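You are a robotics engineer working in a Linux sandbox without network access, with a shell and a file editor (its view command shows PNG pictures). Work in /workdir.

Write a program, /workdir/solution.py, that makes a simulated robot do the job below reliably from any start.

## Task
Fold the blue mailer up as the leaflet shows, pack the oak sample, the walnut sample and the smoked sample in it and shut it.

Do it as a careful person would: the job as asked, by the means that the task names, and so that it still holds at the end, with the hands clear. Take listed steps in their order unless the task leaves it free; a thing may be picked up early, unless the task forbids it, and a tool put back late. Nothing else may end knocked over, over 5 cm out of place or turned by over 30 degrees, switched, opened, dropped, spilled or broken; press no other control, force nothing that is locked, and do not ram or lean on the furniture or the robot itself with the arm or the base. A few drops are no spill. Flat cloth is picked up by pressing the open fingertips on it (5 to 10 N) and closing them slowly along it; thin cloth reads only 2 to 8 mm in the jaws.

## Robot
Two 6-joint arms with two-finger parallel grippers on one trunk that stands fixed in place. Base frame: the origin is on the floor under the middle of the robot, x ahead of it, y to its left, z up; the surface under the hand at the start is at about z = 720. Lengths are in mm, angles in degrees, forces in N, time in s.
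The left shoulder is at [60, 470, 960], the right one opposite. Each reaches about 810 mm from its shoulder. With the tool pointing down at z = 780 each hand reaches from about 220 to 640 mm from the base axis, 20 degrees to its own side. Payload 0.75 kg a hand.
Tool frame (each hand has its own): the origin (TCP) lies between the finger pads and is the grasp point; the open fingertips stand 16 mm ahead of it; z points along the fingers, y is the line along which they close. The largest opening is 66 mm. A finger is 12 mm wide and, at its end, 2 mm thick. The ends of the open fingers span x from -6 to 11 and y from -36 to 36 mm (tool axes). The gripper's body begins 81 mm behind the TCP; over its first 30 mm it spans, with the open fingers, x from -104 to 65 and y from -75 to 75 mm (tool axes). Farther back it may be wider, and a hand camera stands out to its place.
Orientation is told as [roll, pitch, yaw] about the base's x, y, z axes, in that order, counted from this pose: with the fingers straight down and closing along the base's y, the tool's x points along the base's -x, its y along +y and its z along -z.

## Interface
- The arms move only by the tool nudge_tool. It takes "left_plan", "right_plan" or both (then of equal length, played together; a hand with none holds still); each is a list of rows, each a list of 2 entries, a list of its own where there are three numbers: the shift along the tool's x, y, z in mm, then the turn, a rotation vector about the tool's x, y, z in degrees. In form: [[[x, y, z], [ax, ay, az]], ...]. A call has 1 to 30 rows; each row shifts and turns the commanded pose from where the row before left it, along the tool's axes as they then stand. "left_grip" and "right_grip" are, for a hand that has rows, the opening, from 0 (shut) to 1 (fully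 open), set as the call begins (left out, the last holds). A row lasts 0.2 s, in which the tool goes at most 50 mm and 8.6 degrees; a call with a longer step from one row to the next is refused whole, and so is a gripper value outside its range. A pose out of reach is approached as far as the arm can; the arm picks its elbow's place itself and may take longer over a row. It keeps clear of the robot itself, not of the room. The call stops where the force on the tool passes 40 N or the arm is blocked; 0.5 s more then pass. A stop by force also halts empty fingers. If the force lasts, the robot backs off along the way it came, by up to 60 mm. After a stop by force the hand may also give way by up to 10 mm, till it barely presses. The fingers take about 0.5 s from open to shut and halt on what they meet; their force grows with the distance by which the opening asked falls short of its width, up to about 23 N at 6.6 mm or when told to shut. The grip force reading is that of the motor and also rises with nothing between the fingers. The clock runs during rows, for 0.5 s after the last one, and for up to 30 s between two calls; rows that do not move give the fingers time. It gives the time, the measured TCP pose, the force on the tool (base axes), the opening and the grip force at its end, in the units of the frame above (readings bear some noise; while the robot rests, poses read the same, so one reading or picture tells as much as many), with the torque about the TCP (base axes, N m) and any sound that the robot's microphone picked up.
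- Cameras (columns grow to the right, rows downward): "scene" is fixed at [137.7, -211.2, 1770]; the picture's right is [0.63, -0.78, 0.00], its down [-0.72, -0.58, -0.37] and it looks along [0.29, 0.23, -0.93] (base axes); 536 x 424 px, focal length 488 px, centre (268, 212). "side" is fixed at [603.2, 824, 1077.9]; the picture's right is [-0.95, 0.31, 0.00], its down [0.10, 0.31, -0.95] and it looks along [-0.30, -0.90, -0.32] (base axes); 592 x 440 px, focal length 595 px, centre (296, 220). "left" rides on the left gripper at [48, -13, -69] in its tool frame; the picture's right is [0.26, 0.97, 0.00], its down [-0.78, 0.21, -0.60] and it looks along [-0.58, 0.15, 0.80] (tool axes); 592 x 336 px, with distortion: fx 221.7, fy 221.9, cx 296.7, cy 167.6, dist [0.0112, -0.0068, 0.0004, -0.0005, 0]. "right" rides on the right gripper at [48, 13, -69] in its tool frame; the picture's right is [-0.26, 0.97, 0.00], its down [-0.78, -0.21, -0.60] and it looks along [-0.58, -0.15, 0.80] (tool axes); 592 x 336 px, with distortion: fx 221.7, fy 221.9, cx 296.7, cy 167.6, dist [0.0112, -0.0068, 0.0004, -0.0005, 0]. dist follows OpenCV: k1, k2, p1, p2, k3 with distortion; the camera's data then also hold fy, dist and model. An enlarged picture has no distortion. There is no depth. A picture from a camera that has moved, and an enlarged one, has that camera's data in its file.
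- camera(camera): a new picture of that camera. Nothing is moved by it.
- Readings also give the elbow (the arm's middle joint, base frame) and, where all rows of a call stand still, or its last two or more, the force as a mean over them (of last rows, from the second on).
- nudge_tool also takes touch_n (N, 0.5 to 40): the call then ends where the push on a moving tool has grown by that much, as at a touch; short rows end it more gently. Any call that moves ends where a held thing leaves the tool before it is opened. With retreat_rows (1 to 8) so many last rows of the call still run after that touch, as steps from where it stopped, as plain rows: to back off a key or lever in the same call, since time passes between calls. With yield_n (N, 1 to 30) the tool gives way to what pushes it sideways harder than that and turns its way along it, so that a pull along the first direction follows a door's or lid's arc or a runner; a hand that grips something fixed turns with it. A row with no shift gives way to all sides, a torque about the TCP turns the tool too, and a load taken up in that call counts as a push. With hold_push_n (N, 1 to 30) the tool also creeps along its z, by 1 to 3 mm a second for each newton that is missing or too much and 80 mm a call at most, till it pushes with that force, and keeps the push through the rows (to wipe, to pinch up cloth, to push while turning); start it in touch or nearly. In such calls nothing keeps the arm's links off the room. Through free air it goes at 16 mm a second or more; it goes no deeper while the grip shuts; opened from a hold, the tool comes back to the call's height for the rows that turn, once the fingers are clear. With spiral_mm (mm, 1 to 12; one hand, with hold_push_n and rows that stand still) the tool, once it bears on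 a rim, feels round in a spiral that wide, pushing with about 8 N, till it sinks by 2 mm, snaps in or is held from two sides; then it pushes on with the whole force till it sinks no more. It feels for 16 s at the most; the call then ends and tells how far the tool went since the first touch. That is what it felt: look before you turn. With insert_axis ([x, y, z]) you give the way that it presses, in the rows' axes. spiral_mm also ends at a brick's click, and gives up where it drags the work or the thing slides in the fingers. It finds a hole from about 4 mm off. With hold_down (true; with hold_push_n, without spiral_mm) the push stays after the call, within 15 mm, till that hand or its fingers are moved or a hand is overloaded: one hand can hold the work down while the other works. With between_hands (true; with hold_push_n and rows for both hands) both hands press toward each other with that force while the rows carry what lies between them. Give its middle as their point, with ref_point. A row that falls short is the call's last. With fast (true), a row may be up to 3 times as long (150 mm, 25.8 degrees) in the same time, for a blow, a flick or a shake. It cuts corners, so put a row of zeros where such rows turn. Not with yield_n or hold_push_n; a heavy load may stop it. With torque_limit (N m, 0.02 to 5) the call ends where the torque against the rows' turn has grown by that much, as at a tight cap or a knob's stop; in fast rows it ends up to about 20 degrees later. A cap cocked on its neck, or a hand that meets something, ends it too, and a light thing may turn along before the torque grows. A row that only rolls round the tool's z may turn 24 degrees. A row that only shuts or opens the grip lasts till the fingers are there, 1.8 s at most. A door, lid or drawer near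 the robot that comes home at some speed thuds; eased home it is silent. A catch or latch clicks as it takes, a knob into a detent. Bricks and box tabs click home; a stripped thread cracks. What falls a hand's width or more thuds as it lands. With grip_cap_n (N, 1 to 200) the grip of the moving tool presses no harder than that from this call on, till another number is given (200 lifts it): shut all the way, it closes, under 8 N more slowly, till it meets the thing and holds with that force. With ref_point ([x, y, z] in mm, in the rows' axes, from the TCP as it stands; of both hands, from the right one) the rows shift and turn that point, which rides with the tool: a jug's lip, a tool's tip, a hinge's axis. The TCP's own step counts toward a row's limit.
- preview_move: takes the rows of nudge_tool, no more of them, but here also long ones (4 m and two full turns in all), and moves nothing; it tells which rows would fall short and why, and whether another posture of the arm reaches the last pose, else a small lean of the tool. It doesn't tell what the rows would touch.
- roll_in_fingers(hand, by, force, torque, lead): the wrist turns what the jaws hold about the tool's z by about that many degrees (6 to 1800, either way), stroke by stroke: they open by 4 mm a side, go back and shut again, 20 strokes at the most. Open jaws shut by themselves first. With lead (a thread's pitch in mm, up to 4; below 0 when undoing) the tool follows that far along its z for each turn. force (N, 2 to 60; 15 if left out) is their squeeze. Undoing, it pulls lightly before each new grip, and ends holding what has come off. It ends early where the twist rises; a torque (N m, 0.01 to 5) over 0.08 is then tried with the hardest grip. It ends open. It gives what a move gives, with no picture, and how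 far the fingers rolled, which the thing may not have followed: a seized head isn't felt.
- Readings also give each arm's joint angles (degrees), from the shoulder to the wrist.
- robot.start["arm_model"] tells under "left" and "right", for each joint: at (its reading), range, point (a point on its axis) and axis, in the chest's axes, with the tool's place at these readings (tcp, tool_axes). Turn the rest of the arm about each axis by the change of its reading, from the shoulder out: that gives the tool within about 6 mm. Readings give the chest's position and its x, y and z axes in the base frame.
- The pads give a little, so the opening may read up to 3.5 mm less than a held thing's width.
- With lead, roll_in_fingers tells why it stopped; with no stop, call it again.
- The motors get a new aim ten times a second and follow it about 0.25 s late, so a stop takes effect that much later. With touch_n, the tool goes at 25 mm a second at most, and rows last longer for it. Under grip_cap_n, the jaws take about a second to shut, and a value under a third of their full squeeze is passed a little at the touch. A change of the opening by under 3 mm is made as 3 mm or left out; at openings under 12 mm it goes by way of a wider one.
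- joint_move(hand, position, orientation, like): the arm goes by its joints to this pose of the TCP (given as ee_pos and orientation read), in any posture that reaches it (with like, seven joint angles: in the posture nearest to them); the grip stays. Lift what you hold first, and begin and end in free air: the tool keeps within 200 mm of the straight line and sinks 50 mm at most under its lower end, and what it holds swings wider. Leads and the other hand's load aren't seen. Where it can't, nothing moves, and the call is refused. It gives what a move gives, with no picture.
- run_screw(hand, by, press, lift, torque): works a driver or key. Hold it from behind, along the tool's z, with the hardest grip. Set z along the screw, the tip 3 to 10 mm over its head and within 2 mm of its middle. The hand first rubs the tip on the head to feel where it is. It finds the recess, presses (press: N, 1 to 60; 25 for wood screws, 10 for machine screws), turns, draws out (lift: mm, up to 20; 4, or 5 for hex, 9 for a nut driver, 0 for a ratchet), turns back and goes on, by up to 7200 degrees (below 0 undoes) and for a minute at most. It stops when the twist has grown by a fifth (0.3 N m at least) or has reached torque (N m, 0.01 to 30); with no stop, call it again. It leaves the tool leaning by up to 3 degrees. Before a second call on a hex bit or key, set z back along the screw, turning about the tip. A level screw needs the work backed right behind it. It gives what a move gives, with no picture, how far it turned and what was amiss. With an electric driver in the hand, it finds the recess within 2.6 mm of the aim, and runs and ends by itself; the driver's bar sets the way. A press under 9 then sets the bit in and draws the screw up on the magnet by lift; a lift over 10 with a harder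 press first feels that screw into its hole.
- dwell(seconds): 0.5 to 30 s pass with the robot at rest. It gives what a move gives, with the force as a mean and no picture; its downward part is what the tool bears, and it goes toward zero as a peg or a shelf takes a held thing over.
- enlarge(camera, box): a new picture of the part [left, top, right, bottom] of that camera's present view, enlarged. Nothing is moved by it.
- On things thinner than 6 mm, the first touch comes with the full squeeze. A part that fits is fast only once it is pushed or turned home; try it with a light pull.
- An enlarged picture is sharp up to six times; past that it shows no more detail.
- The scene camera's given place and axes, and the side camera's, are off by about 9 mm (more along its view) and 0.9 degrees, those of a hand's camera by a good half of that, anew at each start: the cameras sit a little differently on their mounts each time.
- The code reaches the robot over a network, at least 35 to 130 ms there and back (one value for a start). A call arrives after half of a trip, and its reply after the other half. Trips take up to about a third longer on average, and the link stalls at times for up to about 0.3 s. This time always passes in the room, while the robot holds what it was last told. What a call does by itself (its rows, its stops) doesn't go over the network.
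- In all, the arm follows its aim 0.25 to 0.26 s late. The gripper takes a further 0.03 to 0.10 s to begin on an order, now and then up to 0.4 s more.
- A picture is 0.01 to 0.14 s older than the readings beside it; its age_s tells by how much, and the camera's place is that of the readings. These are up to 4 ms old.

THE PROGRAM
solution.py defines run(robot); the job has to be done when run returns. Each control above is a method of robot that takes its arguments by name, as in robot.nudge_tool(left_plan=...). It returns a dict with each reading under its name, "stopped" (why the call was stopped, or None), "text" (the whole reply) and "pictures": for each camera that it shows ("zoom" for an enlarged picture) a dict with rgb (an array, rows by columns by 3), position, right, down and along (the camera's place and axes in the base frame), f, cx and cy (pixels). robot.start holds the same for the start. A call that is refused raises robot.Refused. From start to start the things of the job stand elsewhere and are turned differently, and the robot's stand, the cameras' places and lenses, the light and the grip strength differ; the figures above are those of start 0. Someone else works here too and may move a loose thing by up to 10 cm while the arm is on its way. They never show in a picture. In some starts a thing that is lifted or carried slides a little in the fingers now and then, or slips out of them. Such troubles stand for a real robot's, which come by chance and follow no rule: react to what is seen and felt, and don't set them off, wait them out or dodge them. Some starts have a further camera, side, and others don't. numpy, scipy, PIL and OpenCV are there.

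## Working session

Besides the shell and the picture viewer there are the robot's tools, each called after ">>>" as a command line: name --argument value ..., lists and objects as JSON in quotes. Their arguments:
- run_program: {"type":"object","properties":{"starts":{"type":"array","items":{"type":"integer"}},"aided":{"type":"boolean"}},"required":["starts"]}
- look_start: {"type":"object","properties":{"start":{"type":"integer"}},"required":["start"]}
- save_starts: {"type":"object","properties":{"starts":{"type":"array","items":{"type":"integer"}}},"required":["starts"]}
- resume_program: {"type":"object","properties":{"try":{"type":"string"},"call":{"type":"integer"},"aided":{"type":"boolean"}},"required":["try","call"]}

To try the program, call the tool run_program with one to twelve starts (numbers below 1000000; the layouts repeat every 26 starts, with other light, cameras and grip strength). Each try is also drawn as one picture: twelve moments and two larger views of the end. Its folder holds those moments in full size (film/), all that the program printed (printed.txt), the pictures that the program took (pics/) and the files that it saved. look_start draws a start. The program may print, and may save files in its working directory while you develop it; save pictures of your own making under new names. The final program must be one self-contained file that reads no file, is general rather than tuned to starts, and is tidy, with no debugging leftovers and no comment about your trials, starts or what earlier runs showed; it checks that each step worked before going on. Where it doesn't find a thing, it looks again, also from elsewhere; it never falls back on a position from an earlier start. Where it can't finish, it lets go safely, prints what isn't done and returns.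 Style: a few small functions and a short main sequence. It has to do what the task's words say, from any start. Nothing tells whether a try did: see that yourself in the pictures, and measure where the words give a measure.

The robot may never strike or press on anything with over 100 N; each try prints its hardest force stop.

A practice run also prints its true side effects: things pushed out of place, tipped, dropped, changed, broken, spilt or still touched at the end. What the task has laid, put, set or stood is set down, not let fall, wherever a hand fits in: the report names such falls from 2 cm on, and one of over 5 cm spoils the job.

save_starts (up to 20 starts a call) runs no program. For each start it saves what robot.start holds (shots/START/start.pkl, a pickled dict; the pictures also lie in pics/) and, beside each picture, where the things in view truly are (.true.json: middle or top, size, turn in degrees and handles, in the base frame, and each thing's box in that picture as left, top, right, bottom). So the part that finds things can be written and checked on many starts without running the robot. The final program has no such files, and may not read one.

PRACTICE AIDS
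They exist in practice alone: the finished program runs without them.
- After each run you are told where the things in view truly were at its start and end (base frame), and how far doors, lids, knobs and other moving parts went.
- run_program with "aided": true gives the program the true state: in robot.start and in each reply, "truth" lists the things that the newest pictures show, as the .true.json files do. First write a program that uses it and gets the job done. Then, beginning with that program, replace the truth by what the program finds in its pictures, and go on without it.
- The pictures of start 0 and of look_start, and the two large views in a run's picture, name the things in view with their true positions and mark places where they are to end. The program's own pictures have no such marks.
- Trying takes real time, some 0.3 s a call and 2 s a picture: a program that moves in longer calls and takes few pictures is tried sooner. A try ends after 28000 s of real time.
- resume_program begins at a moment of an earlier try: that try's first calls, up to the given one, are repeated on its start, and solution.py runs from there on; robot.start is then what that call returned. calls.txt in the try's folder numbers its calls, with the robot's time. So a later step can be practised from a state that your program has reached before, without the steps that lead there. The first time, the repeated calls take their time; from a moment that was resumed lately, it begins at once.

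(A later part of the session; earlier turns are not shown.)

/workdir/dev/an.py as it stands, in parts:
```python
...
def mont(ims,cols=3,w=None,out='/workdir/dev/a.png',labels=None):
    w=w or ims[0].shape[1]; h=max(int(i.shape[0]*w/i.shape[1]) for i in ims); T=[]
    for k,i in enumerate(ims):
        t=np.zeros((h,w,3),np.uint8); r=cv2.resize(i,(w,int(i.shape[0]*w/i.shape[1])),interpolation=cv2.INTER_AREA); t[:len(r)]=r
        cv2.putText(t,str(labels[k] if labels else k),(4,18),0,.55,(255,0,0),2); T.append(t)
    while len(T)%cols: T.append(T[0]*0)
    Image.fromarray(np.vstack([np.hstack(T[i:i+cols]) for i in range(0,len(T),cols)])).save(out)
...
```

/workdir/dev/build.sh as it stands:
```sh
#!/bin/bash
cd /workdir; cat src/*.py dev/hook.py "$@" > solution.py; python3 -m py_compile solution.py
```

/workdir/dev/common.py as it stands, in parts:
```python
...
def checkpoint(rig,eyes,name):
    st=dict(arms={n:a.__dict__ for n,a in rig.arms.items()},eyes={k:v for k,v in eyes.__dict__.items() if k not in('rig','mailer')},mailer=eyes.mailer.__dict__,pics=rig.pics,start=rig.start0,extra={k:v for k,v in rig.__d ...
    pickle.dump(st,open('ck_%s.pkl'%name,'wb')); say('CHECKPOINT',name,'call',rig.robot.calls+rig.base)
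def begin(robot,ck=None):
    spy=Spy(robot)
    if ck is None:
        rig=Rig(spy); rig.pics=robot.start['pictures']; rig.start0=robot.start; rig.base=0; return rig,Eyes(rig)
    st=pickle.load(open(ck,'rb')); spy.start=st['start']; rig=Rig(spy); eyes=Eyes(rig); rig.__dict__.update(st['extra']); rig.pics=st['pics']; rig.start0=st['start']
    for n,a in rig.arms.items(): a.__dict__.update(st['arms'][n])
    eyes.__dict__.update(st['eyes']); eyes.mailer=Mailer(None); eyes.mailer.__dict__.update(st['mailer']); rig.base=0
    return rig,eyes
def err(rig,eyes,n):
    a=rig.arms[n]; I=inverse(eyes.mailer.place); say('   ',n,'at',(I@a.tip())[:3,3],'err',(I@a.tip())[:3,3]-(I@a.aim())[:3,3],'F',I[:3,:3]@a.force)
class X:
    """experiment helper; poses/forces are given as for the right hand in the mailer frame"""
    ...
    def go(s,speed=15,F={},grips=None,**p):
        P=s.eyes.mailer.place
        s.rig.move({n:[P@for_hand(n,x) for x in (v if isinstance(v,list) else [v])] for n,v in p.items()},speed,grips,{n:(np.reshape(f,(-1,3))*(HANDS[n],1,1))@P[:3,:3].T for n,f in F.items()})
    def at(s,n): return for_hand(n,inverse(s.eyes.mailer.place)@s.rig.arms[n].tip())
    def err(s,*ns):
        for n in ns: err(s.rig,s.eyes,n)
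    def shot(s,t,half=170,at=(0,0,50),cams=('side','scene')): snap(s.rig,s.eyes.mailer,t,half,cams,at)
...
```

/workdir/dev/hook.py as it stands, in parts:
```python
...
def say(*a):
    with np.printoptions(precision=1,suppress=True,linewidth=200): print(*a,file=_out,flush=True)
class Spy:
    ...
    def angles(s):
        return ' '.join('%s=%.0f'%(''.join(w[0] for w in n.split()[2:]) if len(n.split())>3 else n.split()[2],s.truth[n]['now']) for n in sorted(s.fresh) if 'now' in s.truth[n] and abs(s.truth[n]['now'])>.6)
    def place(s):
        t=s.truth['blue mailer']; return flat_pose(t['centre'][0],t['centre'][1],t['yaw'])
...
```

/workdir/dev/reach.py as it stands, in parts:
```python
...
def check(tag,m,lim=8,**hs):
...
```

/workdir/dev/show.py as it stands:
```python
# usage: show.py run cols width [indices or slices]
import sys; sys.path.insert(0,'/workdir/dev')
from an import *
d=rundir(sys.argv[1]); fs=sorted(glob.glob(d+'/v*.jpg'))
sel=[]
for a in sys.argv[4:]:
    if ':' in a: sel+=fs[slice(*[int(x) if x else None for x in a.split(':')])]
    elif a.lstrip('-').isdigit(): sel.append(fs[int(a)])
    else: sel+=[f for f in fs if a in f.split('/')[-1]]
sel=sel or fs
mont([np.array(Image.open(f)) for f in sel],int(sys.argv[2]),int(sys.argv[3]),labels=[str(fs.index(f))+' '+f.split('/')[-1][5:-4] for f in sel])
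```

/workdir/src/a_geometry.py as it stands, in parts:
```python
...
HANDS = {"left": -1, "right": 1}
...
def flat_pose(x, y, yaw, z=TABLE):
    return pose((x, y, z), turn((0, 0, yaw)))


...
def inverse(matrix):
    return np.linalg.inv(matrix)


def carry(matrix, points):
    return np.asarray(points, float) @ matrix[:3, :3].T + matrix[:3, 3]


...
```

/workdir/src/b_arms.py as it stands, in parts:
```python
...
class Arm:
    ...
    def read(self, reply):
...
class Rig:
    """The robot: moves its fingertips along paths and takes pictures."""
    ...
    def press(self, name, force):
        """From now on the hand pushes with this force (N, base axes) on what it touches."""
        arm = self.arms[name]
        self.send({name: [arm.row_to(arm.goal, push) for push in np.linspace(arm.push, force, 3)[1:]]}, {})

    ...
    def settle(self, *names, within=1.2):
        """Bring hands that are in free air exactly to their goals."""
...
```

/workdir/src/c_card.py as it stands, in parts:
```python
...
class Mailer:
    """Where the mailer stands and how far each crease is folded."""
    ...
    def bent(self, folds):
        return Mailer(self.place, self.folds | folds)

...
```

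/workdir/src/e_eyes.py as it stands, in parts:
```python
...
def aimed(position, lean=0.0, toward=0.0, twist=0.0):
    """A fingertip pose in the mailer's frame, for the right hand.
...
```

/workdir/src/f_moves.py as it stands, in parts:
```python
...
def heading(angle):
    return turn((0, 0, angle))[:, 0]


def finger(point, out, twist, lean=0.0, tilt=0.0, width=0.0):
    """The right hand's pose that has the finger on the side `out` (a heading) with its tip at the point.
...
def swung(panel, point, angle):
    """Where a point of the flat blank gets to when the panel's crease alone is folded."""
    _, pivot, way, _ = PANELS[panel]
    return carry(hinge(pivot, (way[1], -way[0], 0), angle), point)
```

View /workdir/dev/a.png

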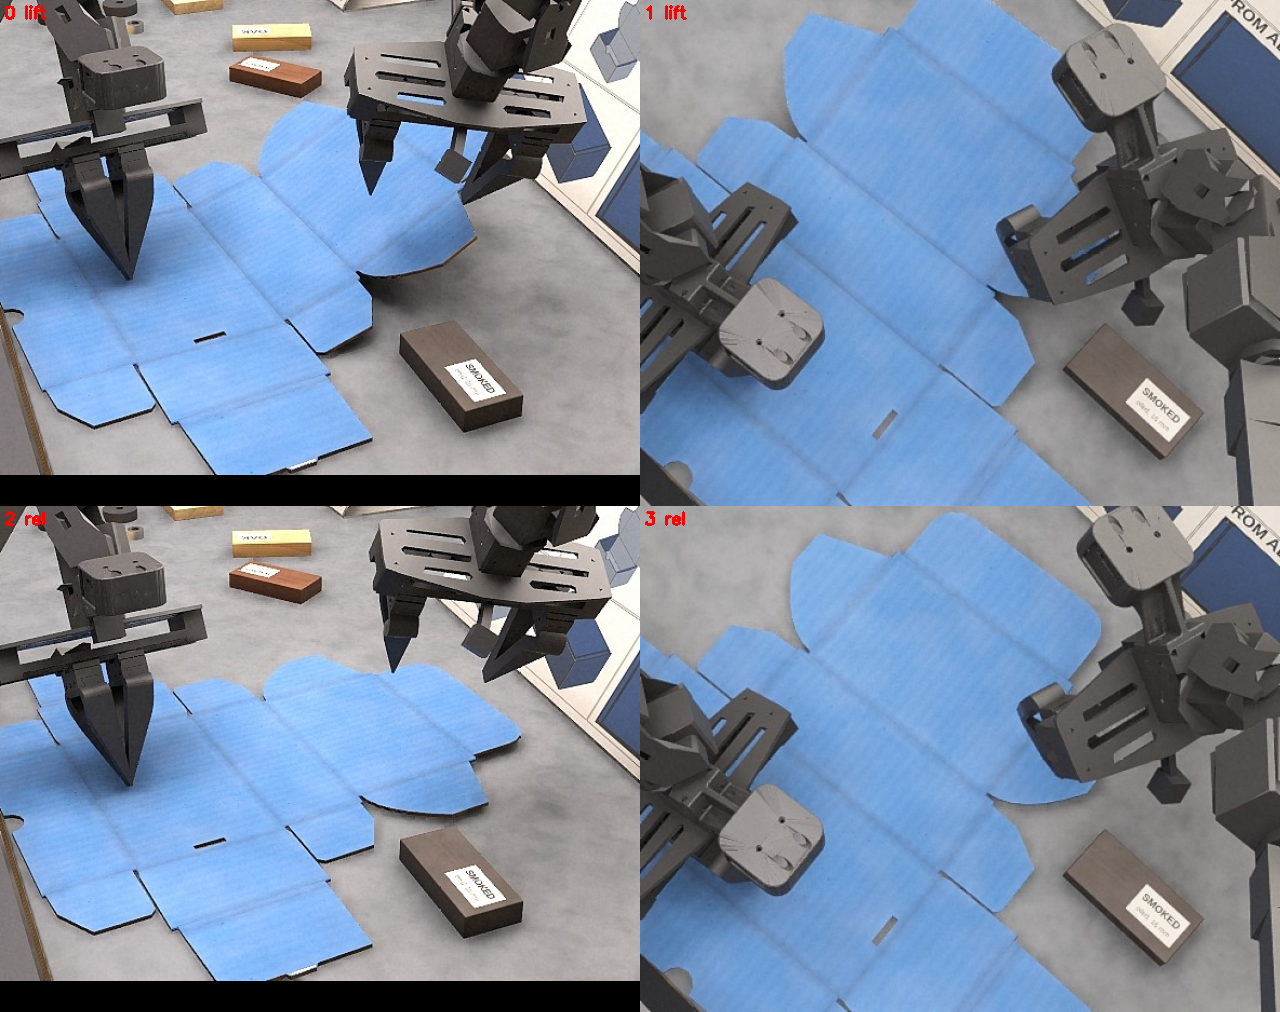

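```bash
cd /workdir; cat > dev/e6.py <<'E'

def catch(x,n,panel,point,out,twist,lean,tilt,tops,push=8,cams=('side',),at=(60,100,30),half=170):
    rig=x.rig; o=heading(out); P=np.array([*point,0.6]); w=66
    f=lambda p: finger(p,out,twist,lean,tilt,w)
    tipnow=lambda: carry(x.at(n),inverse(f((0,0,0)))[:3,3])
    x.go(30,**{n:[f(P+5*o+(0,0,60)),f(P+5*o+(0,0,8))]},grips={n:w}); rig.settle(n)
    x.go(3,**{n:f(P+5*o)},F={n:(0,0,-2)}); say('landed',tipnow()-P)
    x.go(2,**{n:f(P)},F={n:-push*o+(0,0,-1)}); d=tipnow()-P; say('butted',d,d@o); x.err('left','right')
    P=P+o*min(d@o,0); a0=0
    for top,push in tops:
        A=np.linspace(a0,top,6)[1:]; a0=top
        x.go(4,**{n:[f(swung(panel,P,a)) for a in A]},F={n:[swung(panel,P-push*o,a)-swung(panel,P,a) for a in A]}); x.err(n); x.shot('lift%d'%top,half,at,cams)
    Q=swung(panel,P+25*o,top)
    x.go(8,**{n:f(Q)},F={n:(0,0,0)}); x.shot('rel',half,at,cams)
    return f
def run(robot):
    rig,eyes=begin(robot,'/workdir/runs/009_start25/ck_cal.pkl'); x=X(rig,eyes)
    for a in rig.arms.values(): a.push=np.zeros(3)
    x.go(30,left=[aimed((0,-25,90),30,0,0),aimed((0,-25,15),30,0,0)],grips={'left':0}); rig.settle('left')
    x.go(4,left=aimed((0,-25,6),30,0,0),F={'left':(0,0,-10)}); x.err('left'); x.shot('held',cams=('side',))
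    f=catch(x,'right','back',(96,199.4),71,-19,10,28,[(10,6),(20,5),(35,4),(50,4),(65,4)])
    checkpoint(rig,eyes,'a')
E
dev/build.sh dev/common.py dev/e6.py
```

```text
(no output)
```

>>> resume_program --try "009_start25" --call 70 --aided false

```text
start 25: the program ran to its end; ended at 101 s after 23 calls; force stops 0; side effects: post box is still touched; picture: runs/013_start25/film.png
truly, at the start (base frame, mm): blue mailer middle [312.0, -28.0, 721.0], turned -84.0 degrees; oak sample middle [549.0, 376.0, 728.0], turned 162.0 degrees; blue mailer inside top [316.0, -27.0, 723.0], turned -84.0 degrees; walnut sample middle [514.0, 273.0, 728.0], turned 127.0 degrees; smoked sample middle [447.0, -216.0, 728.0], turned -90.0 degrees; blue mailer right outer wall middle [324.0, -146.0, 721.0], turned to -0.0 degrees (shut 90.0, open 0.0); blue mailer back wall middle [393.0, -19.0, 721.0], turned to -0.0 degrees (shut 90.0, open 0.0); blue mailer right back ear middle [403.0, -126.0, 721.0], turned to 0.0 degrees (shut 90.0, open 0.0); blue mailer right wall top middle [327.0, -180.0, 721.0], turned to -0.0 degrees (shut 90.0, open 0.0); blue mailer front wall middle [230.0, -36.0, 721.0], turned to 0.0 degrees (shut 90.0, open 0.0); blue mailer right front ear middle [242.0, -143.0, 721.0], turned to -0.0 degrees (shut 90.0, open 0.0); blue mailer right inner wall middle [330.0, -212.0, 721.0], turned to -0.0 degrees (shut 90.0, open 0.0); blue mailer lid middle [473.0, -11.0, 721.0], turned to -0.0 degrees (shut 90.0, open 0.0); blue mailer right lid wing middle [483.0, -110.0, 721.0], turned to 0.0 degrees (shut 90.0, open 0.0); blue mailer left inner wall middle [293.0, 157.0, 721.0], turned to -0.0 degrees (shut 90.0, open 0.0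); blue mailer left back ear middle [381.0, 87.0, 721.0], turned to 0.0 degrees (shut 90.0, open 0.0)
truly, at the end (base frame, mm): blue mailer middle [312.0, -35.0, 721.0], turned -85.0 degrees; oak sample middle [549.0, 376.0, 728.0], turned 162.0 degrees; blue mailer inside top [316.0, -34.0, 723.0], turned -85.0 degrees; walnut sample middle [514.0, 273.0, 728.0], turned 127.0 degrees; smoked sample middle [447.0, -216.0, 728.0], turned -90.0 degrees; blue mailer front wall middle [231.0, -41.0, 722.0], turned to 0.2 degrees (shut 90.0, open 0.0); blue mailer back wall middle [394.0, -28.0, 722.0], turned to 0.7 degrees (shut 90.0, open 0.0); blue mailer left front ear middle [223.0, 66.0, 722.0], turned to 0.0 degrees (shut 90.0, open 0.0); blue mailer left outer wall middle [302.0, 84.0, 722.0], turned to 0.0 degrees (shut 90.0, open 0.0); blue mailer right front ear middle [241.0, -148.0, 722.0], turned to 0.0 degrees (shut 90.0, open 0.0); blue mailer right outer wall middle [322.0, -153.0, 722.0], turned to 0.2 degrees (shut 90.0, open 0.0); blue mailer left back ear middle [384.0, 79.0, 722.0], turned to 0.0 degrees (shut 90.0, open 0.0); blue mailer left wall top middle [300.0, 118.0, 722.0], turned to -0.0 degrees (shut 90.0, open 0.0); blue mailer right back ear middle [401.0, -135.0, 722.0], turned to 0.0 degrees (shut 90.0, open 0.0); blue mailer right wall top middle [325.0, -187.0, 722.0], turned to -0.0 degrees (shut 90.0, open 0.0); blue mailer left inner wall middle [297.0, 151.0, 722.0], turned to -0.0 degrees (shut 90.0, open 0.0)
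truly, parts that move: blue mailer right outer wall turns from 90 (shut) to 0 (open) degrees: -0 at the start, -0 to 0.2 on the way, 0.2 at the end; blue mailer back wall turns from 90 (shut) to 0 (open) degrees: -0 at the start, -0 to 10.8 on the way, 0.7 at the end; blue mailer right back ear turns from 90 (shut) to 0 (open) degrees: 0 at the start, 0 to 0 on the way, 0 at the end; blue mailer right wall top turns from 90 (shut) to 0 (open) degrees: -0 at the start, -0 to -0 on the way, -0 at the end; blue mailer front wall turns from 90 (shut) to 0 (open) degrees: 0 at the start, 0 to 0.2 on the way, 0.2 at the end; blue mailer right front ear turns from 90 (shut) to 0 (open) degrees: -0 at the start, -0 to -0 on the way, 0 at the end; blue mailer right inner wall turns from 90 (shut) to 0 (open) degrees: -0 at the start, -0 to -0 on the way, -0 at the end; blue mailer lid turns from 90 (shut) to 0 (open) degrees: -0 at the start, -1.1 to 8.2 on the way, -1.1 at the end
```

```bash
cd /workdir; cat runs/013_start25/log.txt; python3 - <<'E'
import sys; sys.path.insert(0,'dev')
from an import *
fs=sorted(glob.glob('runs/013_start25/v*.jpg'))
mont([np.array(Image.open(f))[60:330,250:592] for f in fs[1:4]],3,520,labels=[f[-12:] for f in fs[1:4]])
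E
```

```text
    left at [  0.3 -25.1   6.7] err [ 0.3 -0.1  0.7] F [-11.6  -3.4  21.4]
#8 held  box 
landed [0.9 5.2 1. ]
butted [0.9 2.6 1.4] 2.7231231820702297
    left at [  1.2 -24.5   6.5] err [1.2 0.5 0.5] F [-10.4  -3.2  20.4]
    right at [ 81.4 173.5  10.4] err [0.8 2.6 1.3] F [-1.9 11.2  1.5]
    right at [ 85.3 169.4  29.4] err [ 4.7  0.6 -5.4] F [-4.2 14.  -6. ]
#13 lift10  box 
    right at [ 86.4 164.   51.5] err [ 5.8  1.8 -8.3] F [-4.  14.8 -5.4]
#15 lift20  box 
    right at [ 78.6 137.4  85.1] err [-2.  -7.2 -9. ] F [-5.1 10.8 -5.8]
#17 lift35  box 
    right at [ 79.7 112.8 114.8] err [-0.8 -5.9 -8. ] F [-4.6 10.7 -4.1]
#19 lift50  box 
    right at [ 79.6  81.8 135.7] err [-1.  -4.5 -8. ] F [-4.8  9.6 -3.6]
#21 lift65  box 
#23 rel  box 
CHECKPOINT a call 23
```

View /workdir/dev/a.png

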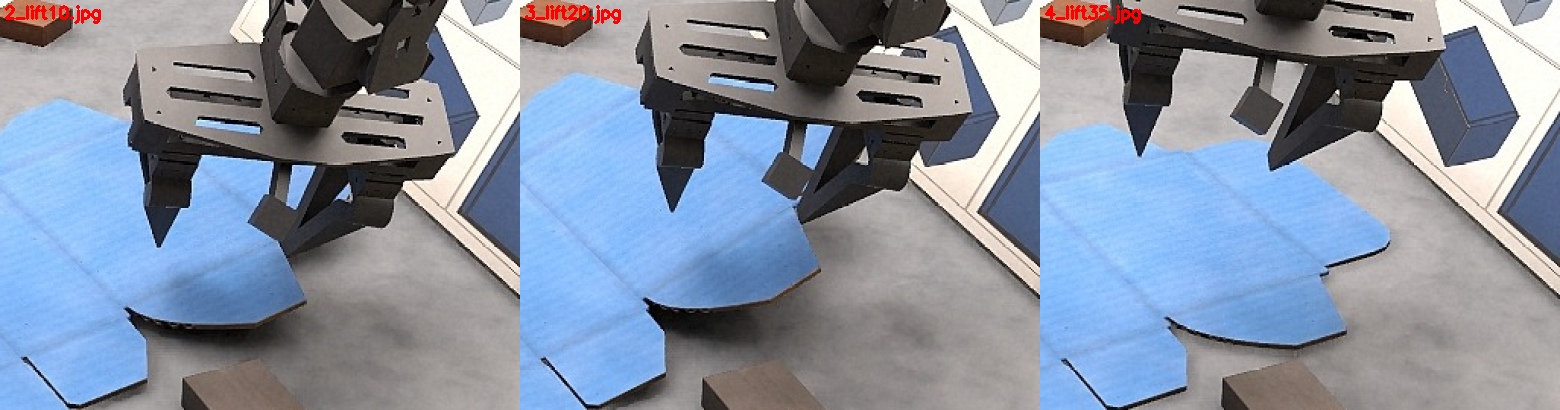

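```bash
cd /workdir; cat > dev/e6.py <<'E'

def hold(x,n,u,v,force=18,lean=30,twist=0,w=0):
    x.go(30,**{n:[aimed((u,v,90),lean,0,twist),aimed((u,v,14),lean,0,twist)]},grips={n:w}); x.rig.settle(n)
    x.go(3,**{n:aimed((u,v,5),lean,0,twist)}); x.err(n)
    x.rig.press(n,np.array((0,0,-force))); x.err(n)
def catch(x,n,panel,point,out,twist,lean,tilt,top,push=8,lift=3,off=3,cams=('side',),at=(60,100,30),half=170):
    rig=x.rig; o=heading(out); P=np.array([*point,0.3]); w=66
    f=lambda p: finger(p,out,twist,lean,tilt,w)
    tipnow=lambda: carry(x.at(n),inverse(f((0,0,0)))[:3,3])
    x.go(30,**{n:[f(P+off*o+(0,0,60)),f(P+off*o+(0,0,8))]},grips={n:w}); rig.settle(n,within=0.8)
    x.go(3,**{n:f(P+off*o)}); say('landed',tipnow()-P); x.shot('landed',40,(*point,5),cams)
    x.go(2,**{n:f(P)},F={n:(0,0,-1)}); rig.press(n,x.eyes.mailer.place[:3,:3]@((-push*o+(0,0,-1))*(HANDS[n],1,1))); d=tipnow()-P; say('butted',d,d@o); x.err('left','right')
    P=P+o*min(d@o,0)
    A=np.linspace(0,top,11)[1:]
    x.go(4,**{n:[f(swung(panel,P,a)) for a in A]},F={n:[swung(panel,P-push*o+(0,0,lift*min(a/10,1)),a)-swung(panel,P,a) for a in A]}); x.err(n); x.shot('lift%d'%top,half,at,cams)
    return f,P
def run(robot):
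    rig,eyes=begin(robot,'/workdir/runs/009_start25/ck_cal.pkl'); x=X(rig,eyes)
    for a in rig.arms.values(): a.push=np.zeros(3)
    hold(x,'left',-30,-15,w=66); x.shot('held',cams=('side',))
    f,P=catch(x,'right','back',(98,109.2),86,-4,10,0,40,push=10,half=110,at=(90,100,20))
    x.go(4,right=[f(swung('back',P+(0,d,0),a)) for a,d in((30,1),(20,2),(15,3))],F={'right':(0,0,0)})
    x.go(8,right=f(swung('back',P+(60,3,0),15))); x.shot('rel',170,(60,100,30),('side',))
    checkpoint(rig,eyes,'a')
E
cat > /tmp/t.py <<'E'
exec(open('/workdir/dev/reach.py').read())
m=Mailer(flat_pose(312,-28,-84))
for a in (0,20,40):
    check(str(a),m.bent({'back':a}),left=(aimed((-30,-15,6),30,0,0),66),right=(finger(swung('back',(98,112,0.3),a),86,-4,10,0,66),66))
E
python3 /tmp/t.py; dev/build.sh dev/common.py dev/e6.py
```

```text
0 | left [ 62  48  85  30  22 -48] | f--floor 0 | f--front 1 | f+-floor 0 | right [ 43  51  72   7  65 -52] | f--back 5 | f--right back ear 3 | f--right wing 2 | hands D405/rail 18
20 | left [ 62  48  85  30  22 -48] | f--floor 0 | f--front 1 | f+-floor 0 | right [ 44  48  73   7  66 -52] | f--back 4 | f--right back ear 2 | f--right wing -1 | hands D405/rail 12
40 | left [ 62  48  85  30  22 -48] | f--floor 0 | f--front 1 | f+-floor 0 | right [ 44  45  76   7  67 -51] | f--back 5 | f--lid 4 | f--right back ear 2 | f--right wing -3 | hands D405/rail 2
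```

```bash
cd /workdir; sed -i "s/hold(x,'left',-30,-15,w=66)/hold(x,'left',-15,-20,w=60)/" dev/e6.py; dev/build.sh dev/common.py dev/e6.py
```

```text
(no output)
```

>>> resume_program --try "009_start25" --call 70 --aided true

```text
start 25: the program ran to its end; ended at 100 s after 23 calls; force stops 0; side effects: post box is still touched; post smoked is still touched; picture: runs/014_start25/film.png
truly, at the start (base frame, mm): blue mailer middle [312.0, -28.0, 721.0], turned -84.0 degrees; oak sample middle [549.0, 376.0, 728.0], turned 162.0 degrees; blue mailer inside top [316.0, -27.0, 723.0], turned -84.0 degrees; walnut sample middle [514.0, 273.0, 728.0], turned 127.0 degrees; smoked sample middle [447.0, -216.0, 728.0], turned -90.0 degrees; blue mailer right outer wall middle [324.0, -146.0, 721.0], turned to -0.0 degrees (shut 90.0, open 0.0); blue mailer back wall middle [393.0, -19.0, 721.0], turned to -0.0 degrees (shut 90.0, open 0.0); blue mailer right back ear middle [403.0, -126.0, 721.0], turned to 0.0 degrees (shut 90.0, open 0.0); blue mailer right wall top middle [327.0, -180.0, 721.0], turned to -0.0 degrees (shut 90.0, open 0.0); blue mailer front wall middle [230.0, -36.0, 721.0], turned to 0.0 degrees (shut 90.0, open 0.0); blue mailer right front ear middle [242.0, -143.0, 721.0], turned to -0.0 degrees (shut 90.0, open 0.0); blue mailer right inner wall middle [330.0, -212.0, 721.0], turned to -0.0 degrees (shut 90.0, open 0.0); blue mailer lid middle [473.0, -11.0, 721.0], turned to -0.0 degrees (shut 90.0, open 0.0); blue mailer right lid wing middle [483.0, -110.0, 721.0], turned to 0.0 degrees (shut 90.0, open 0.0); blue mailer left inner wall middle [293.0, 157.0, 721.0], turned to -0.0 degrees (shut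 90.0, open 0.0); blue mailer left back ear middle [381.0, 87.0, 721.0], turned to 0.0 degrees (shut 90.0, open 0.0)
truly, at the end (base frame, mm): blue mailer middle [312.0, -31.0, 721.0], turned -85.0 degrees; oak sample middle [549.0, 376.0, 728.0], turned 162.0 degrees; blue mailer inside top [316.0, -31.0, 723.0], turned -85.0 degrees; walnut sample middle [514.0, 273.0, 728.0], turned 127.0 degrees; smoked sample middle [448.0, -223.0, 728.0], turned -89.0 degrees; blue mailer right back ear middle [403.0, -131.0, 722.0], turned to 0.8 degrees (shut 90.0, open 0.0); blue mailer front wall middle [231.0, -39.0, 721.0], turned to 0.0 degrees (shut 90.0, open 0.0); blue mailer right wall top middle [327.0, -183.0, 722.0], turned to -0.0 degrees (shut 90.0, open 0.0); blue mailer right outer wall middle [323.0, -150.0, 721.0], turned to 0.0 degrees (shut 90.0, open 0.0); blue mailer right inner wall middle [330.0, -216.0, 722.0], turned to -0.0 degrees (shut 90.0, open 0.0); blue mailer right lid wing middle [483.0, -115.0, 722.0], turned to 0.0 degrees (shut 90.0, open 0.0); blue mailer back wall middle [394.0, -23.0, 722.0], turned to 0.0 degrees (shut 90.0, open 0.0); blue mailer right front ear middle [242.0, -146.0, 722.0], turned to 0.0 degrees (shut 90.0, open 0.0); blue mailer left outer wall middle [301.0, 87.0, 721.0], turned to 0.0 degrees (shut 90.0, open 0.0); blue mailer left front ear middle [222.0, 68.0, 722.0], turned to 0.0 degrees (shut 90.0, open 0.0); blue mailer left back ear middle [382.0, 83.0, 722.0], turned to 0.0 degrees (shut 90.0, open 0.0)
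truly, parts that move: blue mailer right outer wall turns from 90 (shut) to 0 (open) degrees: -0 at the start, -0 to -0 on the way, 0 at the end; blue mailer back wall turns from 90 (shut) to 0 (open) degrees: -0 at the start, -0 to -0 on the way, 0 at the end; blue mailer right back ear turns from 90 (shut) to 0 (open) degrees: 0 at the start, 0 to 0.8 on the way, 0.8 at the end; blue mailer right wall top turns from 90 (shut) to 0 (open) degrees: -0 at the start, -0 to -0 on the way, -0 at the end; blue mailer front wall turns from 90 (shut) to 0 (open) degrees: 0 at the start, 0 to 0 on the way, 0 at the end; blue mailer right front ear turns from 90 (shut) to 0 (open) degrees: -0 at the start, -0 to -0 on the way, 0 at the end; blue mailer right inner wall turns from 90 (shut) to 0 (open) degrees: -0 at the start, -0 to -0 on the way, -0 at the end; blue mailer lid turns from 90 (shut) to 0 (open) degrees: -0 at the start, -0.1 to -0 on the way, -0.1 at the end
```

```bash
cd /workdir; cat runs/014_start25/log.txt; python3 dev/show.py 014 2 592
```

```text
    left at [ 15.3 -18.3   7. ] err [0.3 1.7 2. ] F [-7.1 -2.4  7. ]
    left at [ 15.8 -18.3   6.7] err [0.8 1.7 1.7] F [-15.5  -4.2  30.1]
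#8 held  box [[312.0, -29.0, 721.0], -84.0, 0]
landed [2.3 2.5 0.7]
#16 landed  box [[313.0, -30.0, 721.0], -84.0, 0]
butted [2.3 2.2 0.7] 2.3760930619895015
    left at [ 16.4 -18.    6.5] err [1.4 2.  1.5] F [-13.6  -4.2  29.2]
    right at [97.7 79.   6.7] err [2.  2.2 0.7] F [-3.  10.4  2.3]
    right at [95.8 52.9 30.5] err [  0.  -11.2 -12.9] F [-7.2 10.7 -6.4]
#20 lift40 rbe=1 box [[312.0, -31.0, 721.0], -85.0, 0]
#23 rel rbe=1 box [[312.0, -31.0, 721.0], -85.0, 0]
CHECKPOINT a call 23
```

View /workdir/dev/a.png

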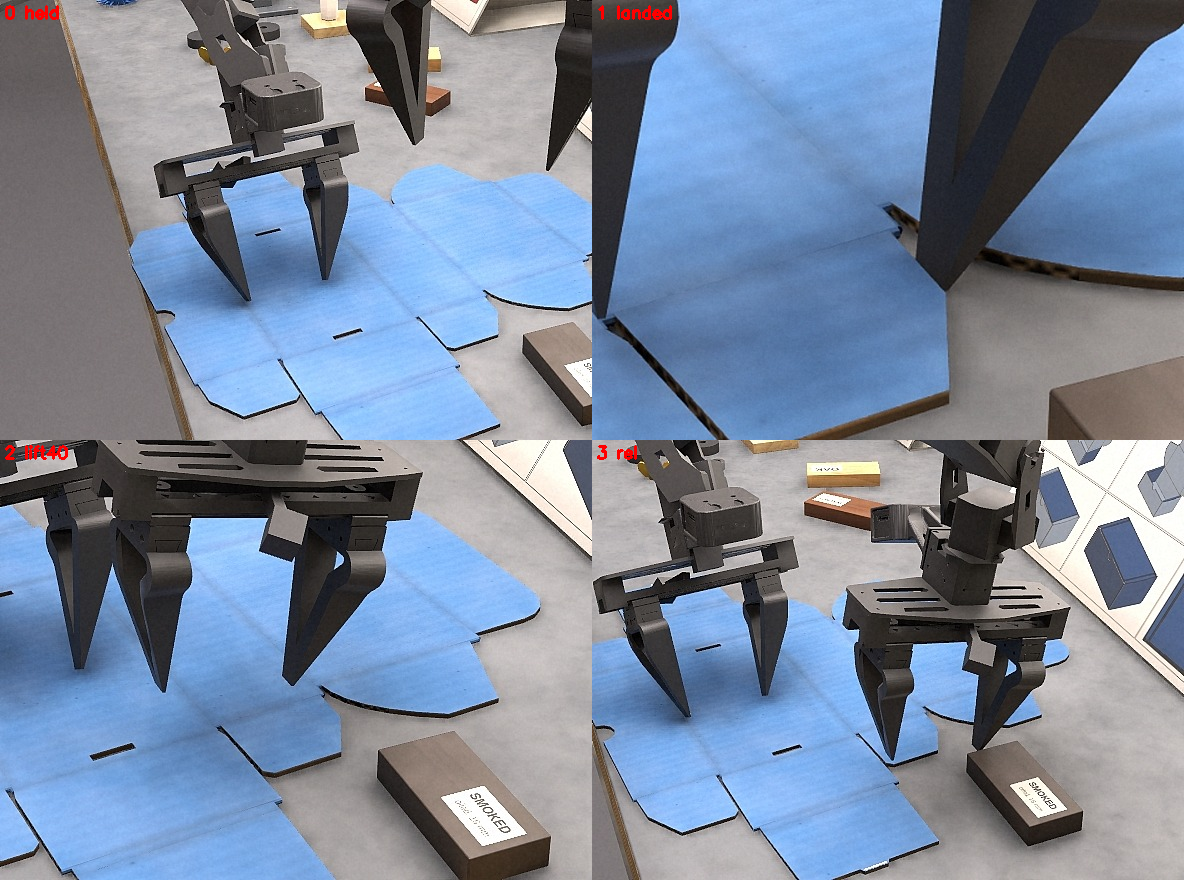

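```bash
cd /workdir; sed -i "s/'%s=%.0f'%/'%s=%.1f'%/; s/abs(s.truth\[n\]\['now'\])>.6/abs(s.truth[n]['now'])>.25/" dev/hook.py
cat >> dev/common.py <<'E'
def hold(x,n,u,v,force=18,lean=30,twist=0,w=0):
    x.go(30,**{n:[aimed((u,v,90),lean,0,twist),aimed((u,v,14),lean,0,twist)]},grips={n:w}); x.rig.settle(n)
    x.go(3,**{n:aimed((u,v,2+6*np.sin(np.radians(lean))),lean,0,twist)})
    x.rig.press(n,np.array((0,0,-force)))
def press(x,n,F): x.rig.press(n,x.eyes.mailer.place[:3,:3]@(np.array(F,float)*(HANDS[n],1,1)))
E
cat > dev/e7.py <<'E'

def run(robot):
    rig,eyes=begin(robot,'/workdir/runs/009_start25/ck_cal.pkl'); x=X(rig,eyes); n='right'
    for a in rig.arms.values(): a.push=np.zeros(3)
    hold(x,'left',-15,-20,w=60)
    def rep(t,at,half=25):
        I=inverse(eyes.mailer.place); say(t,'tip',tipnow()-P,'F',I[:3,:3]@rig.arms[n].force,'w',rig.arms[n].width,'hold',x.at('left')[:3,3]); x.shot(t,half,at,('side',))
    tipnow=lambda: carry(x.at(n),inverse(f((0,0,0)))[:3,3])
    # stepwise friction lift
    o=heading(86); P=np.array((98,109.2,0.3)); f=lambda p: finger(p,86,-4,10,0,66)
    x.go(30,right=[f(P+5*o+(0,0,60)),f(P+5*o+(0,0,8))],grips={n:66}); rig.settle(n,within=0.8)
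    x.go(3,right=f(P+5*o)); rep('landed',P)
    x.go(2,right=f(P+2*o)); rep('in',P)
    press(x,n,-10*o); rep('butted',P)
    for a in(1,2,4,6,8,11,14,18):
        x.go(2,right=f(swung('back',P+2*o,a)),F={n:swung('back',P-10*o+(0,0,min(a/4,3)),a)-swung('back',P,a)}); rep('a%d'%a,swung('back',P,a))
    x.go(10,right=f(P+(0,5,60)),F={n:(0,0,0)})
    # wedge
    o=heading(0); P=np.array((215,-25,1.)); f=lambda p: finger(p,0,-90,42,0,40)
    x.go(30,right=[f(P+8*o+(0,0,60)),f(P+8*o+(0,0,8))],grips={n:40}); rig.settle(n,within=0.8)
    x.go(3,right=f(P+8*o)); rep('landed',P)
    x.go(2,right=f(P+2*o),F={n:(-3,0,0)}); rep('in',P)
    for F in((-8,0,-4),(-14,0,-8),(-20,0,-8)):
        press(x,n,F); rep('push%d'%F[0],P)
    for z in(2,5,10):
        x.go(2,right=f(P+(0,0,z)),F={n:(-12,0,0)}); rep('z%d'%z,P)
E
dev/build.sh dev/common.py dev/e7.py
```

```text
(no output)
```

>>> resume_program --try "009_start25" --call 70 --aided true

```text
start 25: the program ran to its end; ended at 119 s after 57 calls; force stops 0; side effects: post box is still touched; post box right inner is still touched; picture: runs/015_start25/film.png
truly, at the start (base frame, mm): blue mailer middle [312.0, -28.0, 721.0], turned -84.0 degrees; oak sample middle [549.0, 376.0, 728.0], turned 162.0 degrees; blue mailer inside top [316.0, -27.0, 723.0], turned -84.0 degrees; walnut sample middle [514.0, 273.0, 728.0], turned 127.0 degrees; smoked sample middle [447.0, -216.0, 728.0], turned -90.0 degrees; blue mailer right outer wall middle [324.0, -146.0, 721.0], turned to -0.0 degrees (shut 90.0, open 0.0); blue mailer back wall middle [393.0, -19.0, 721.0], turned to -0.0 degrees (shut 90.0, open 0.0); blue mailer right back ear middle [403.0, -126.0, 721.0], turned to 0.0 degrees (shut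 90.0, open 0.0); blue mailer right wall top middle [327.0, -180.0, 721.0], turned to -0.0 degrees (shut 90.0, open 0.0); blue mailer front wall middle [230.0, -36.0, 721.0], turned to 0.0 degrees (shut 90.0, open 0.0); blue mailer right front ear middle [242.0, -143.0, 721.0], turned to -0.0 degrees (shut 90.0, open 0.0); blue mailer right inner wall middle [330.0, -212.0, 721.0], turned to -0.0 degrees (shut 90.0, open 0.0); blue mailer lid middle [473.0, -11.0, 721.0], turned to -0.0 degrees (shut 90.0, open 0.0); blue mailer right lid wing middle [483.0, -110.0, 721.0], turned to 0.0 degrees (shut 90.0, open 0.0); blue mailer left inner wall middle [293.0, 157.0, 721.0], turned to -0.0 degrees (shut 90.0, open 0.0); blue mailer left back ear middle [381.0, 87.0, 721.0], turned to 0.0 degrees (shut 90.0, open 0.0)
truly, at the end (base frame, mm): blue mailer middle [312.0, -32.0, 721.0], turned -85.0 degrees; oak sample middle [549.0, 376.0, 728.0], turned 162.0 degrees; blue mailer inside top [316.0, -31.0, 723.0], turned -85.0 degrees; walnut sample middle [514.0, 273.0, 728.0], turned 127.0 degrees; smoked sample middle [447.0, -216.0, 728.0], turned -90.0 degrees; blue mailer right inner wall middle [330.0, -216.0, 727.0], turned to 4.0 degrees (shut 90.0, open 0.0); blue mailer front wall middle [231.0, -39.0, 721.0], turned to 0.1 degrees (shut 90.0, open 0.0); blue mailer right wall top middle [327.0, -184.0, 722.0], turned to 3.9 degrees (shut 90.0, open 0.0); blue mailer right outer wall middle [324.0, -150.0, 722.0], turned to 0.4 degrees (shut 90.0, open 0.0); blue mailer back wall middle [394.0, -24.0, 722.0], turned to 0.1 degrees (shut 90.0, open 0.0); blue mailer right front ear middle [242.0, -146.0, 722.0], turned to 0.0 degrees (shut 90.0, open 0.0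); blue mailer left outer wall middle [301.0, 87.0, 722.0], turned to 0.0 degrees (shut 90.0, open 0.0); blue mailer left front ear middle [222.0, 68.0, 722.0], turned to 0.0 degrees (shut 90.0, open 0.0); blue mailer right back ear middle [403.0, -131.0, 722.0], turned to 0.9 degrees (shut 90.0, open 0.0); blue mailer left back ear middle [382.0, 83.0, 722.0], turned to 0.0 degrees (shut 90.0, open 0.0); blue mailer left wall top middle [298.0, 121.0, 722.0], turned to -0.0 degrees (shut 90.0, open 0.0)
truly, parts that move: blue mailer right outer wall turns from 90 (shut) to 0 (open) degrees: -0 at the start, -0 to 0.5 on the way, 0.4 at the end; blue mailer back wall turns from 90 (shut) to 0 (open) degrees: -0 at the start, -0 to 5.5 on the way, 0.1 at the end; blue mailer right back ear turns from 90 (shut) to 0 (open) degrees: 0 at the start, 0 to 1.8 on the way, 0.9 at the end; blue mailer right wall top turns from 90 (shut) to 0 (open) degrees: -0 at the start, -0 to 3.9 on the way, 3.9 at the end; blue mailer front wall turns from 90 (shut) to 0 (open) degrees: 0 at the start, 0 to 0.1 on the way, 0.1 at the end; blue mailer right front ear turns from 90 (shut) to 0 (open) degrees: -0 at the start, -0 to -0 on the way, 0 at the end; blue mailer right inner wall turns from 90 (shut) to 0 (open) degrees: -0 at the start, -0 to 4 on the way, 4 at the end; blue mailer lid turns from 90 (shut) to 0 (open) degrees: -0 at the start, -0.2 to -0 on the way, -0.2 at the end
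```

```bash
cd /workdir; cat runs/015_start25/log.txt | sed 's/ box .*//'; python3 dev/show.py 015 5 330
```

```text
landed tip [-0.8  3.6  0.7] F [ 8.3 -9.   3.4] w 66.0 hold [-16.3 -18.2   6.7]
#14 landed 
in tip [-0.1  2.9  0.6] F [-8.3 10.2 -4.7] w 66.0 hold [-16.3 -17.9   6.4]
#16 in 
butted tip [-0.7  0.7  0.9] F [ 1.2  1.4 -1.1] w 66.0 hold [-16.3 -17.9   6.4]
#18 butted bw=0.3
a1 tip [-0.7  0.5  1.6] F [ 3.8 -0.5 -1.3] w 66.0 hold [-16.4 -17.9   6.4]
#20 a1 bw=0.7
a2 tip [-0.6  0.4  1.7] F [ 1.8  1.8 -1.8] w 66.0 hold [-16.5 -17.9   6.4]
#22 a2 bw=0.8 rbe=0.3
a4 tip [-0.4  0.4  1.8] F [ 0.5  2.4 -3.9] w 66.0 hold [-16.6 -18.    6.4]
#24 a4 bw=0.9 rbe=0.3
a6 tip [-0.2  0.2  2. ] F [-1.3  6.9 -3.9] w 66.0 hold [-16.7 -18.1   6.4]
#26 a6 bw=1.1 rbe=0.4
a8 tip [ 0.3 -0.4  2.3] F [-4.7 10.5 -6.2] w 66.0 hold [-17.1 -18.3   6.6]
#28 a8 bw=1.5 rbe=0.5
a11 tip [ 0.5 -0.4  5.4] F [-7.9 13.8 -7. ] w 66.0 hold [-17.3 -18.5   6.6]
#30 a11 bw=4.3 rbe=1.2
a14 tip [ 0.8 -0.9  6.9] F [-3.2 11.  -6.5] w 66.0 hold [-17.4 -18.6   6.6]
#32 a14 bw=5.5 rbe=1.8
a18 tip [ -2.7 -12.2   9.4] F [-8.1 10.3 -5.7] w 66.0 hold [-17.6 -18.6   6.5]
#34 a18 rbe=0.9
landed tip [6.6 2.4 0.6] F [ 0.6 -2.3  5.2] w 39.8 hold [-17.8 -18.5   6.6]
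#43 landed rbe=0.9
in tip [6.1 3.3 0.6] F [11.5 -7.1 12.6] w 39.5 hold [-17.9 -18.4   6.6]
#45 in rbe=0.9
push-8 tip [5.1 3.8 0.7] F [11.6 -8.  14.5] w 39.8 hold [-17.9 -18.4   6.6]
#47 push-8 rbe=0.9
push-14 tip [4.2 6.2 0.9] F [13.1 -5.9 16. ] w 40.0 hold [-17.9 -18.4   6.6]
#49 push-14 rbe=0.9
push-20 tip [4.1 6.6 0.9] F [14.1 -6.1 14. ] w 40.0 hold [-17.8 -18.4   6.5]
#51 push-20 rbe=0.9
z2 tip [4.  8.8 2.8] F [ 8.7  0.9 -8.5] w 41.0 hold [-17.8 -18.4   6.6]
#53 z2 rbe=0.9 row=0.5
z5 tip [3.4 8.6 8. ] F [ 6.2  6.8 -6.4] w 40.8 hold [-17.9 -18.5   6.6]
#55 z5 rbe=0.9 riw=2.0 row=0.4 rwt=1.8
z10 tip [ 2.7  8.7 12.2] F [ 5.9  6.6 -6.7] w 40.8 hold [-17.9 -18.5   6.6]
#57 z10 rbe=0.9 riw=4.0 row=0.4 rwt=3.9
```

View /workdir/dev/a.png

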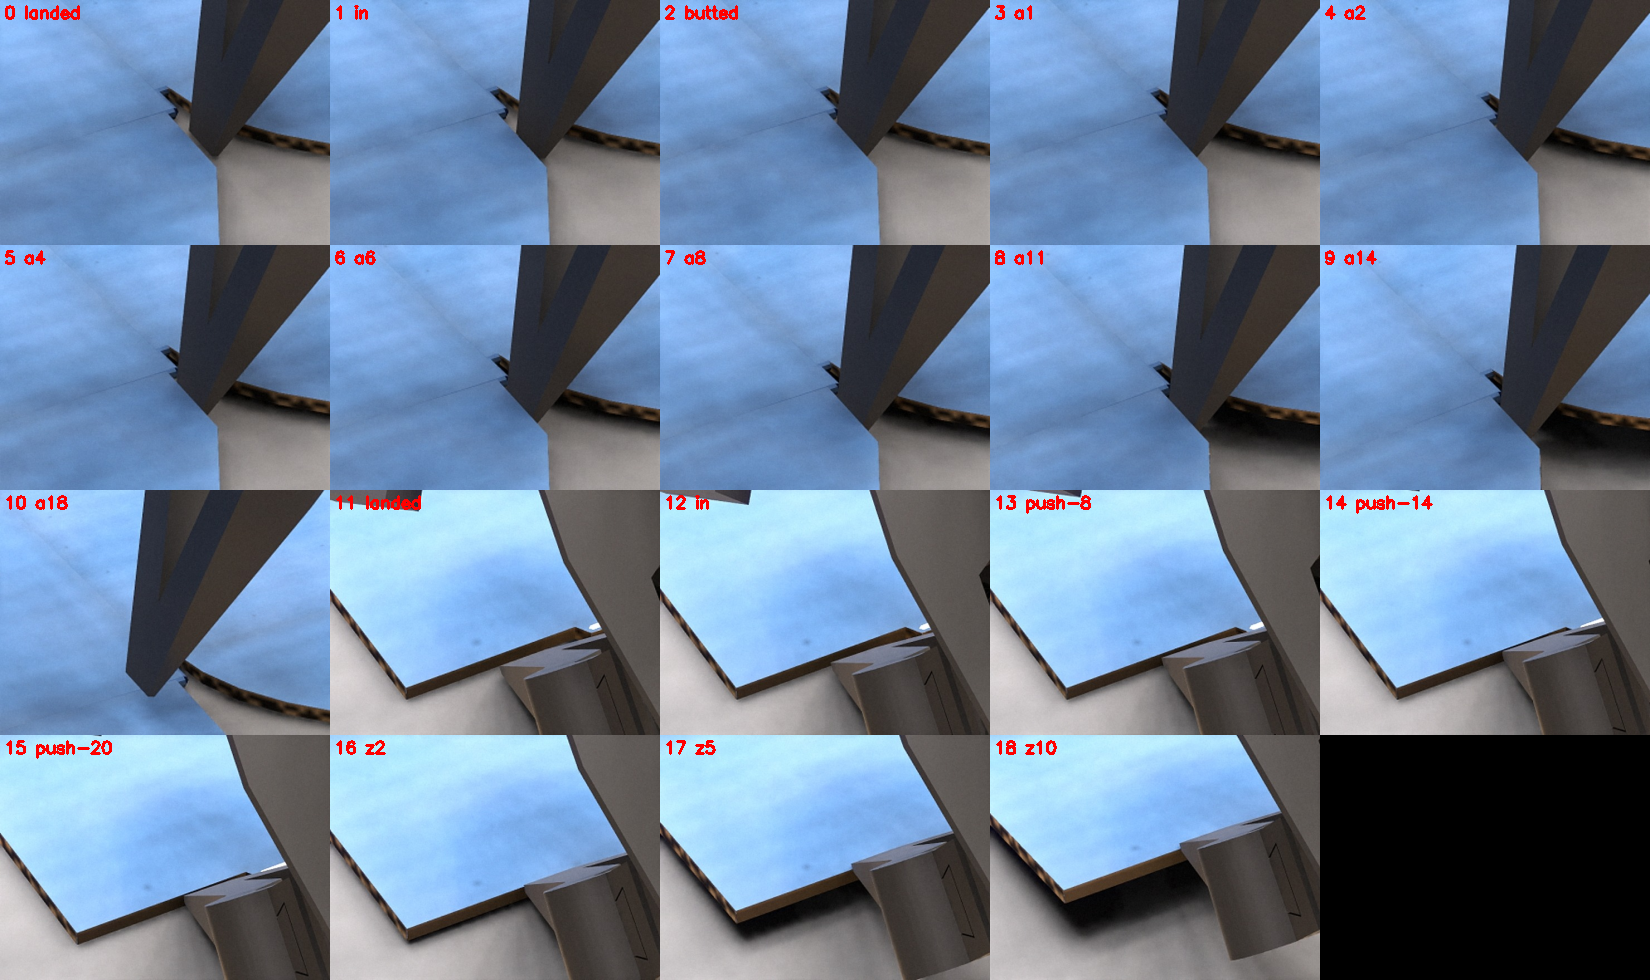

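```bash
cd /workdir; python3 - <<'E'
s=open('dev/hook.py').read()
s+='''
_take=Rig.take
def _logged(self,reply):
    try: _take(self,reply)
    finally:
        _LOG.append({n:dict(q=a.joints.copy(),cmd=a.command.copy(),goal=a.goal.copy(),F=a.force.copy(),M=np.array(reply[n+'_ft_torque']),push=a.push.copy(),drive=a.drive.copy()) for n,a in self.arms.items()})
        pickle.dump(_LOG,open('joints.pkl','wb'))
Rig.take=_logged
'''
open('dev/hook.py','w').write(s)
s=open('dev/e7.py').read().replace("; x.shot(t,half,at,('side',))","")
open('dev/e7.py','w').write(s)
E
dev/build.sh dev/common.py dev/e7.py
```

```text
(no output)
```

>>> resume_program --try "009_start25" --call 70

```text
start 25: the program ran to its end; ended at 119 s after 40 calls; force stops 0; side effects: post box is still touched; post box right inner is still touched; picture: runs/016_start25/film.png
truly, at the start (base frame, mm): blue mailer middle [312.0, -28.0, 721.0], turned -84.0 degrees; oak sample middle [549.0, 376.0, 728.0], turned 162.0 degrees; blue mailer inside top [316.0, -27.0, 723.0], turned -84.0 degrees; walnut sample middle [514.0, 273.0, 728.0], turned 127.0 degrees; smoked sample middle [447.0, -216.0, 728.0], turned -90.0 degrees; blue mailer right outer wall middle [324.0, -146.0, 721.0], turned to -0.0 degrees (shut 90.0, open 0.0); blue mailer back wall middle [393.0, -19.0, 721.0], turned to -0.0 degrees (shut 90.0, open 0.0); blue mailer right back ear middle [403.0, -126.0, 721.0], turned to 0.0 degrees (shut 90.0, open 0.0); blue mailer right wall top middle [327.0, -180.0, 721.0], turned to -0.0 degrees (shut 90.0, open 0.0); blue mailer front wall middle [230.0, -36.0, 721.0], turned to 0.0 degrees (shut 90.0, open 0.0); blue mailer right front ear middle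 [242.0, -143.0, 721.0], turned to -0.0 degrees (shut 90.0, open 0.0); blue mailer right inner wall middle [330.0, -212.0, 721.0], turned to -0.0 degrees (shut 90.0, open 0.0); blue mailer lid middle [473.0, -11.0, 721.0], turned to -0.0 degrees (shut 90.0, open 0.0); blue mailer right lid wing middle [483.0, -110.0, 721.0], turned to 0.0 degrees (shut 90.0, open 0.0); blue mailer left inner wall middle [293.0, 157.0, 721.0], turned to -0.0 degrees (shut 90.0, open 0.0); blue mailer left back ear middle [381.0, 87.0, 721.0], turned to 0.0 degrees (shut 90.0, open 0.0)
truly, at the end (base frame, mm): blue mailer middle [313.0, -33.0, 721.0], turned -85.0 degrees; oak sample middle [549.0, 376.0, 728.0], turned 162.0 degrees; blue mailer inside top [317.0, -33.0, 723.0], turned -85.0 degrees; walnut sample middle [514.0, 273.0, 728.0], turned 127.0 degrees; smoked sample middle [447.0, -216.0, 728.0], turned -90.0 degrees; blue mailer right inner wall middle [329.0, -218.0, 726.0], turned to 4.1 degrees (shut 90.0, open 0.0); blue mailer front wall middle [231.0, -41.0, 722.0], turned to 0.0 degrees (shut 90.0, open 0.0); blue mailer right wall top middle [326.0, -186.0, 722.0], turned to 3.8 degrees (shut 90.0, open 0.0); blue mailer right outer wall middle [323.0, -152.0, 721.0], turned to 0.0 degrees (shut 90.0, open 0.0); blue mailer back wall middle [394.0, -26.0, 722.0], turned to 0.1 degrees (shut 90.0, open 0.0); blue mailer right front ear middle [242.0, -148.0, 722.0], turned to 0.0 degrees (shut 90.0, open 0.0); blue mailer left outer wall middle [302.0, 85.0, 722.0], turned to 0.0 degrees (shut 90.0, open 0.0); blue mailer left front ear middle [223.0, 67.0, 722.0], turned to 0.0 degrees (shut 90.0, open 0.0); blue mailer right back ear middle [402.0, -133.0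, 722.0], turned to 1.3 degrees (shut 90.0, open 0.0); blue mailer left back ear middle [383.0, 81.0, 722.0], turned to 0.0 degrees (shut 90.0, open 0.0); blue mailer left wall top middle [299.0, 119.0, 722.0], turned to -0.0 degrees (shut 90.0, open 0.0)
truly, parts that move: blue mailer right outer wall turns from 90 (shut) to 0 (open) degrees: -0 at the start, -0 to 0.5 on the way, 0 at the end; blue mailer back wall turns from 90 (shut) to 0 (open) degrees: -0 at the start, -0 to 4.8 on the way, 0.1 at the end; blue mailer right back ear turns from 90 (shut) to 0 (open) degrees: 0 at the start, 0 to 1.3 on the way, 1.3 at the end; blue mailer right wall top turns from 90 (shut) to 0 (open) degrees: -0 at the start, -0 to 3.8 on the way, 3.8 at the end; blue mailer front wall turns from 90 (shut) to 0 (open) degrees: 0 at the start, 0 to 0 on the way, 0 at the end; blue mailer right front ear turns from 90 (shut) to 0 (open) degrees: -0 at the start, -0 to -0 on the way, 0 at the end; blue mailer right inner wall turns from 90 (shut) to 0 (open) degrees: -0 at the start, -0 to 4.1 on the way, 4.1 at the end; blue mailer lid turns from 90 (shut) to 0 (open) degrees: -0 at the start, -0.1 to -0 on the way, -0.1 at the end
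```

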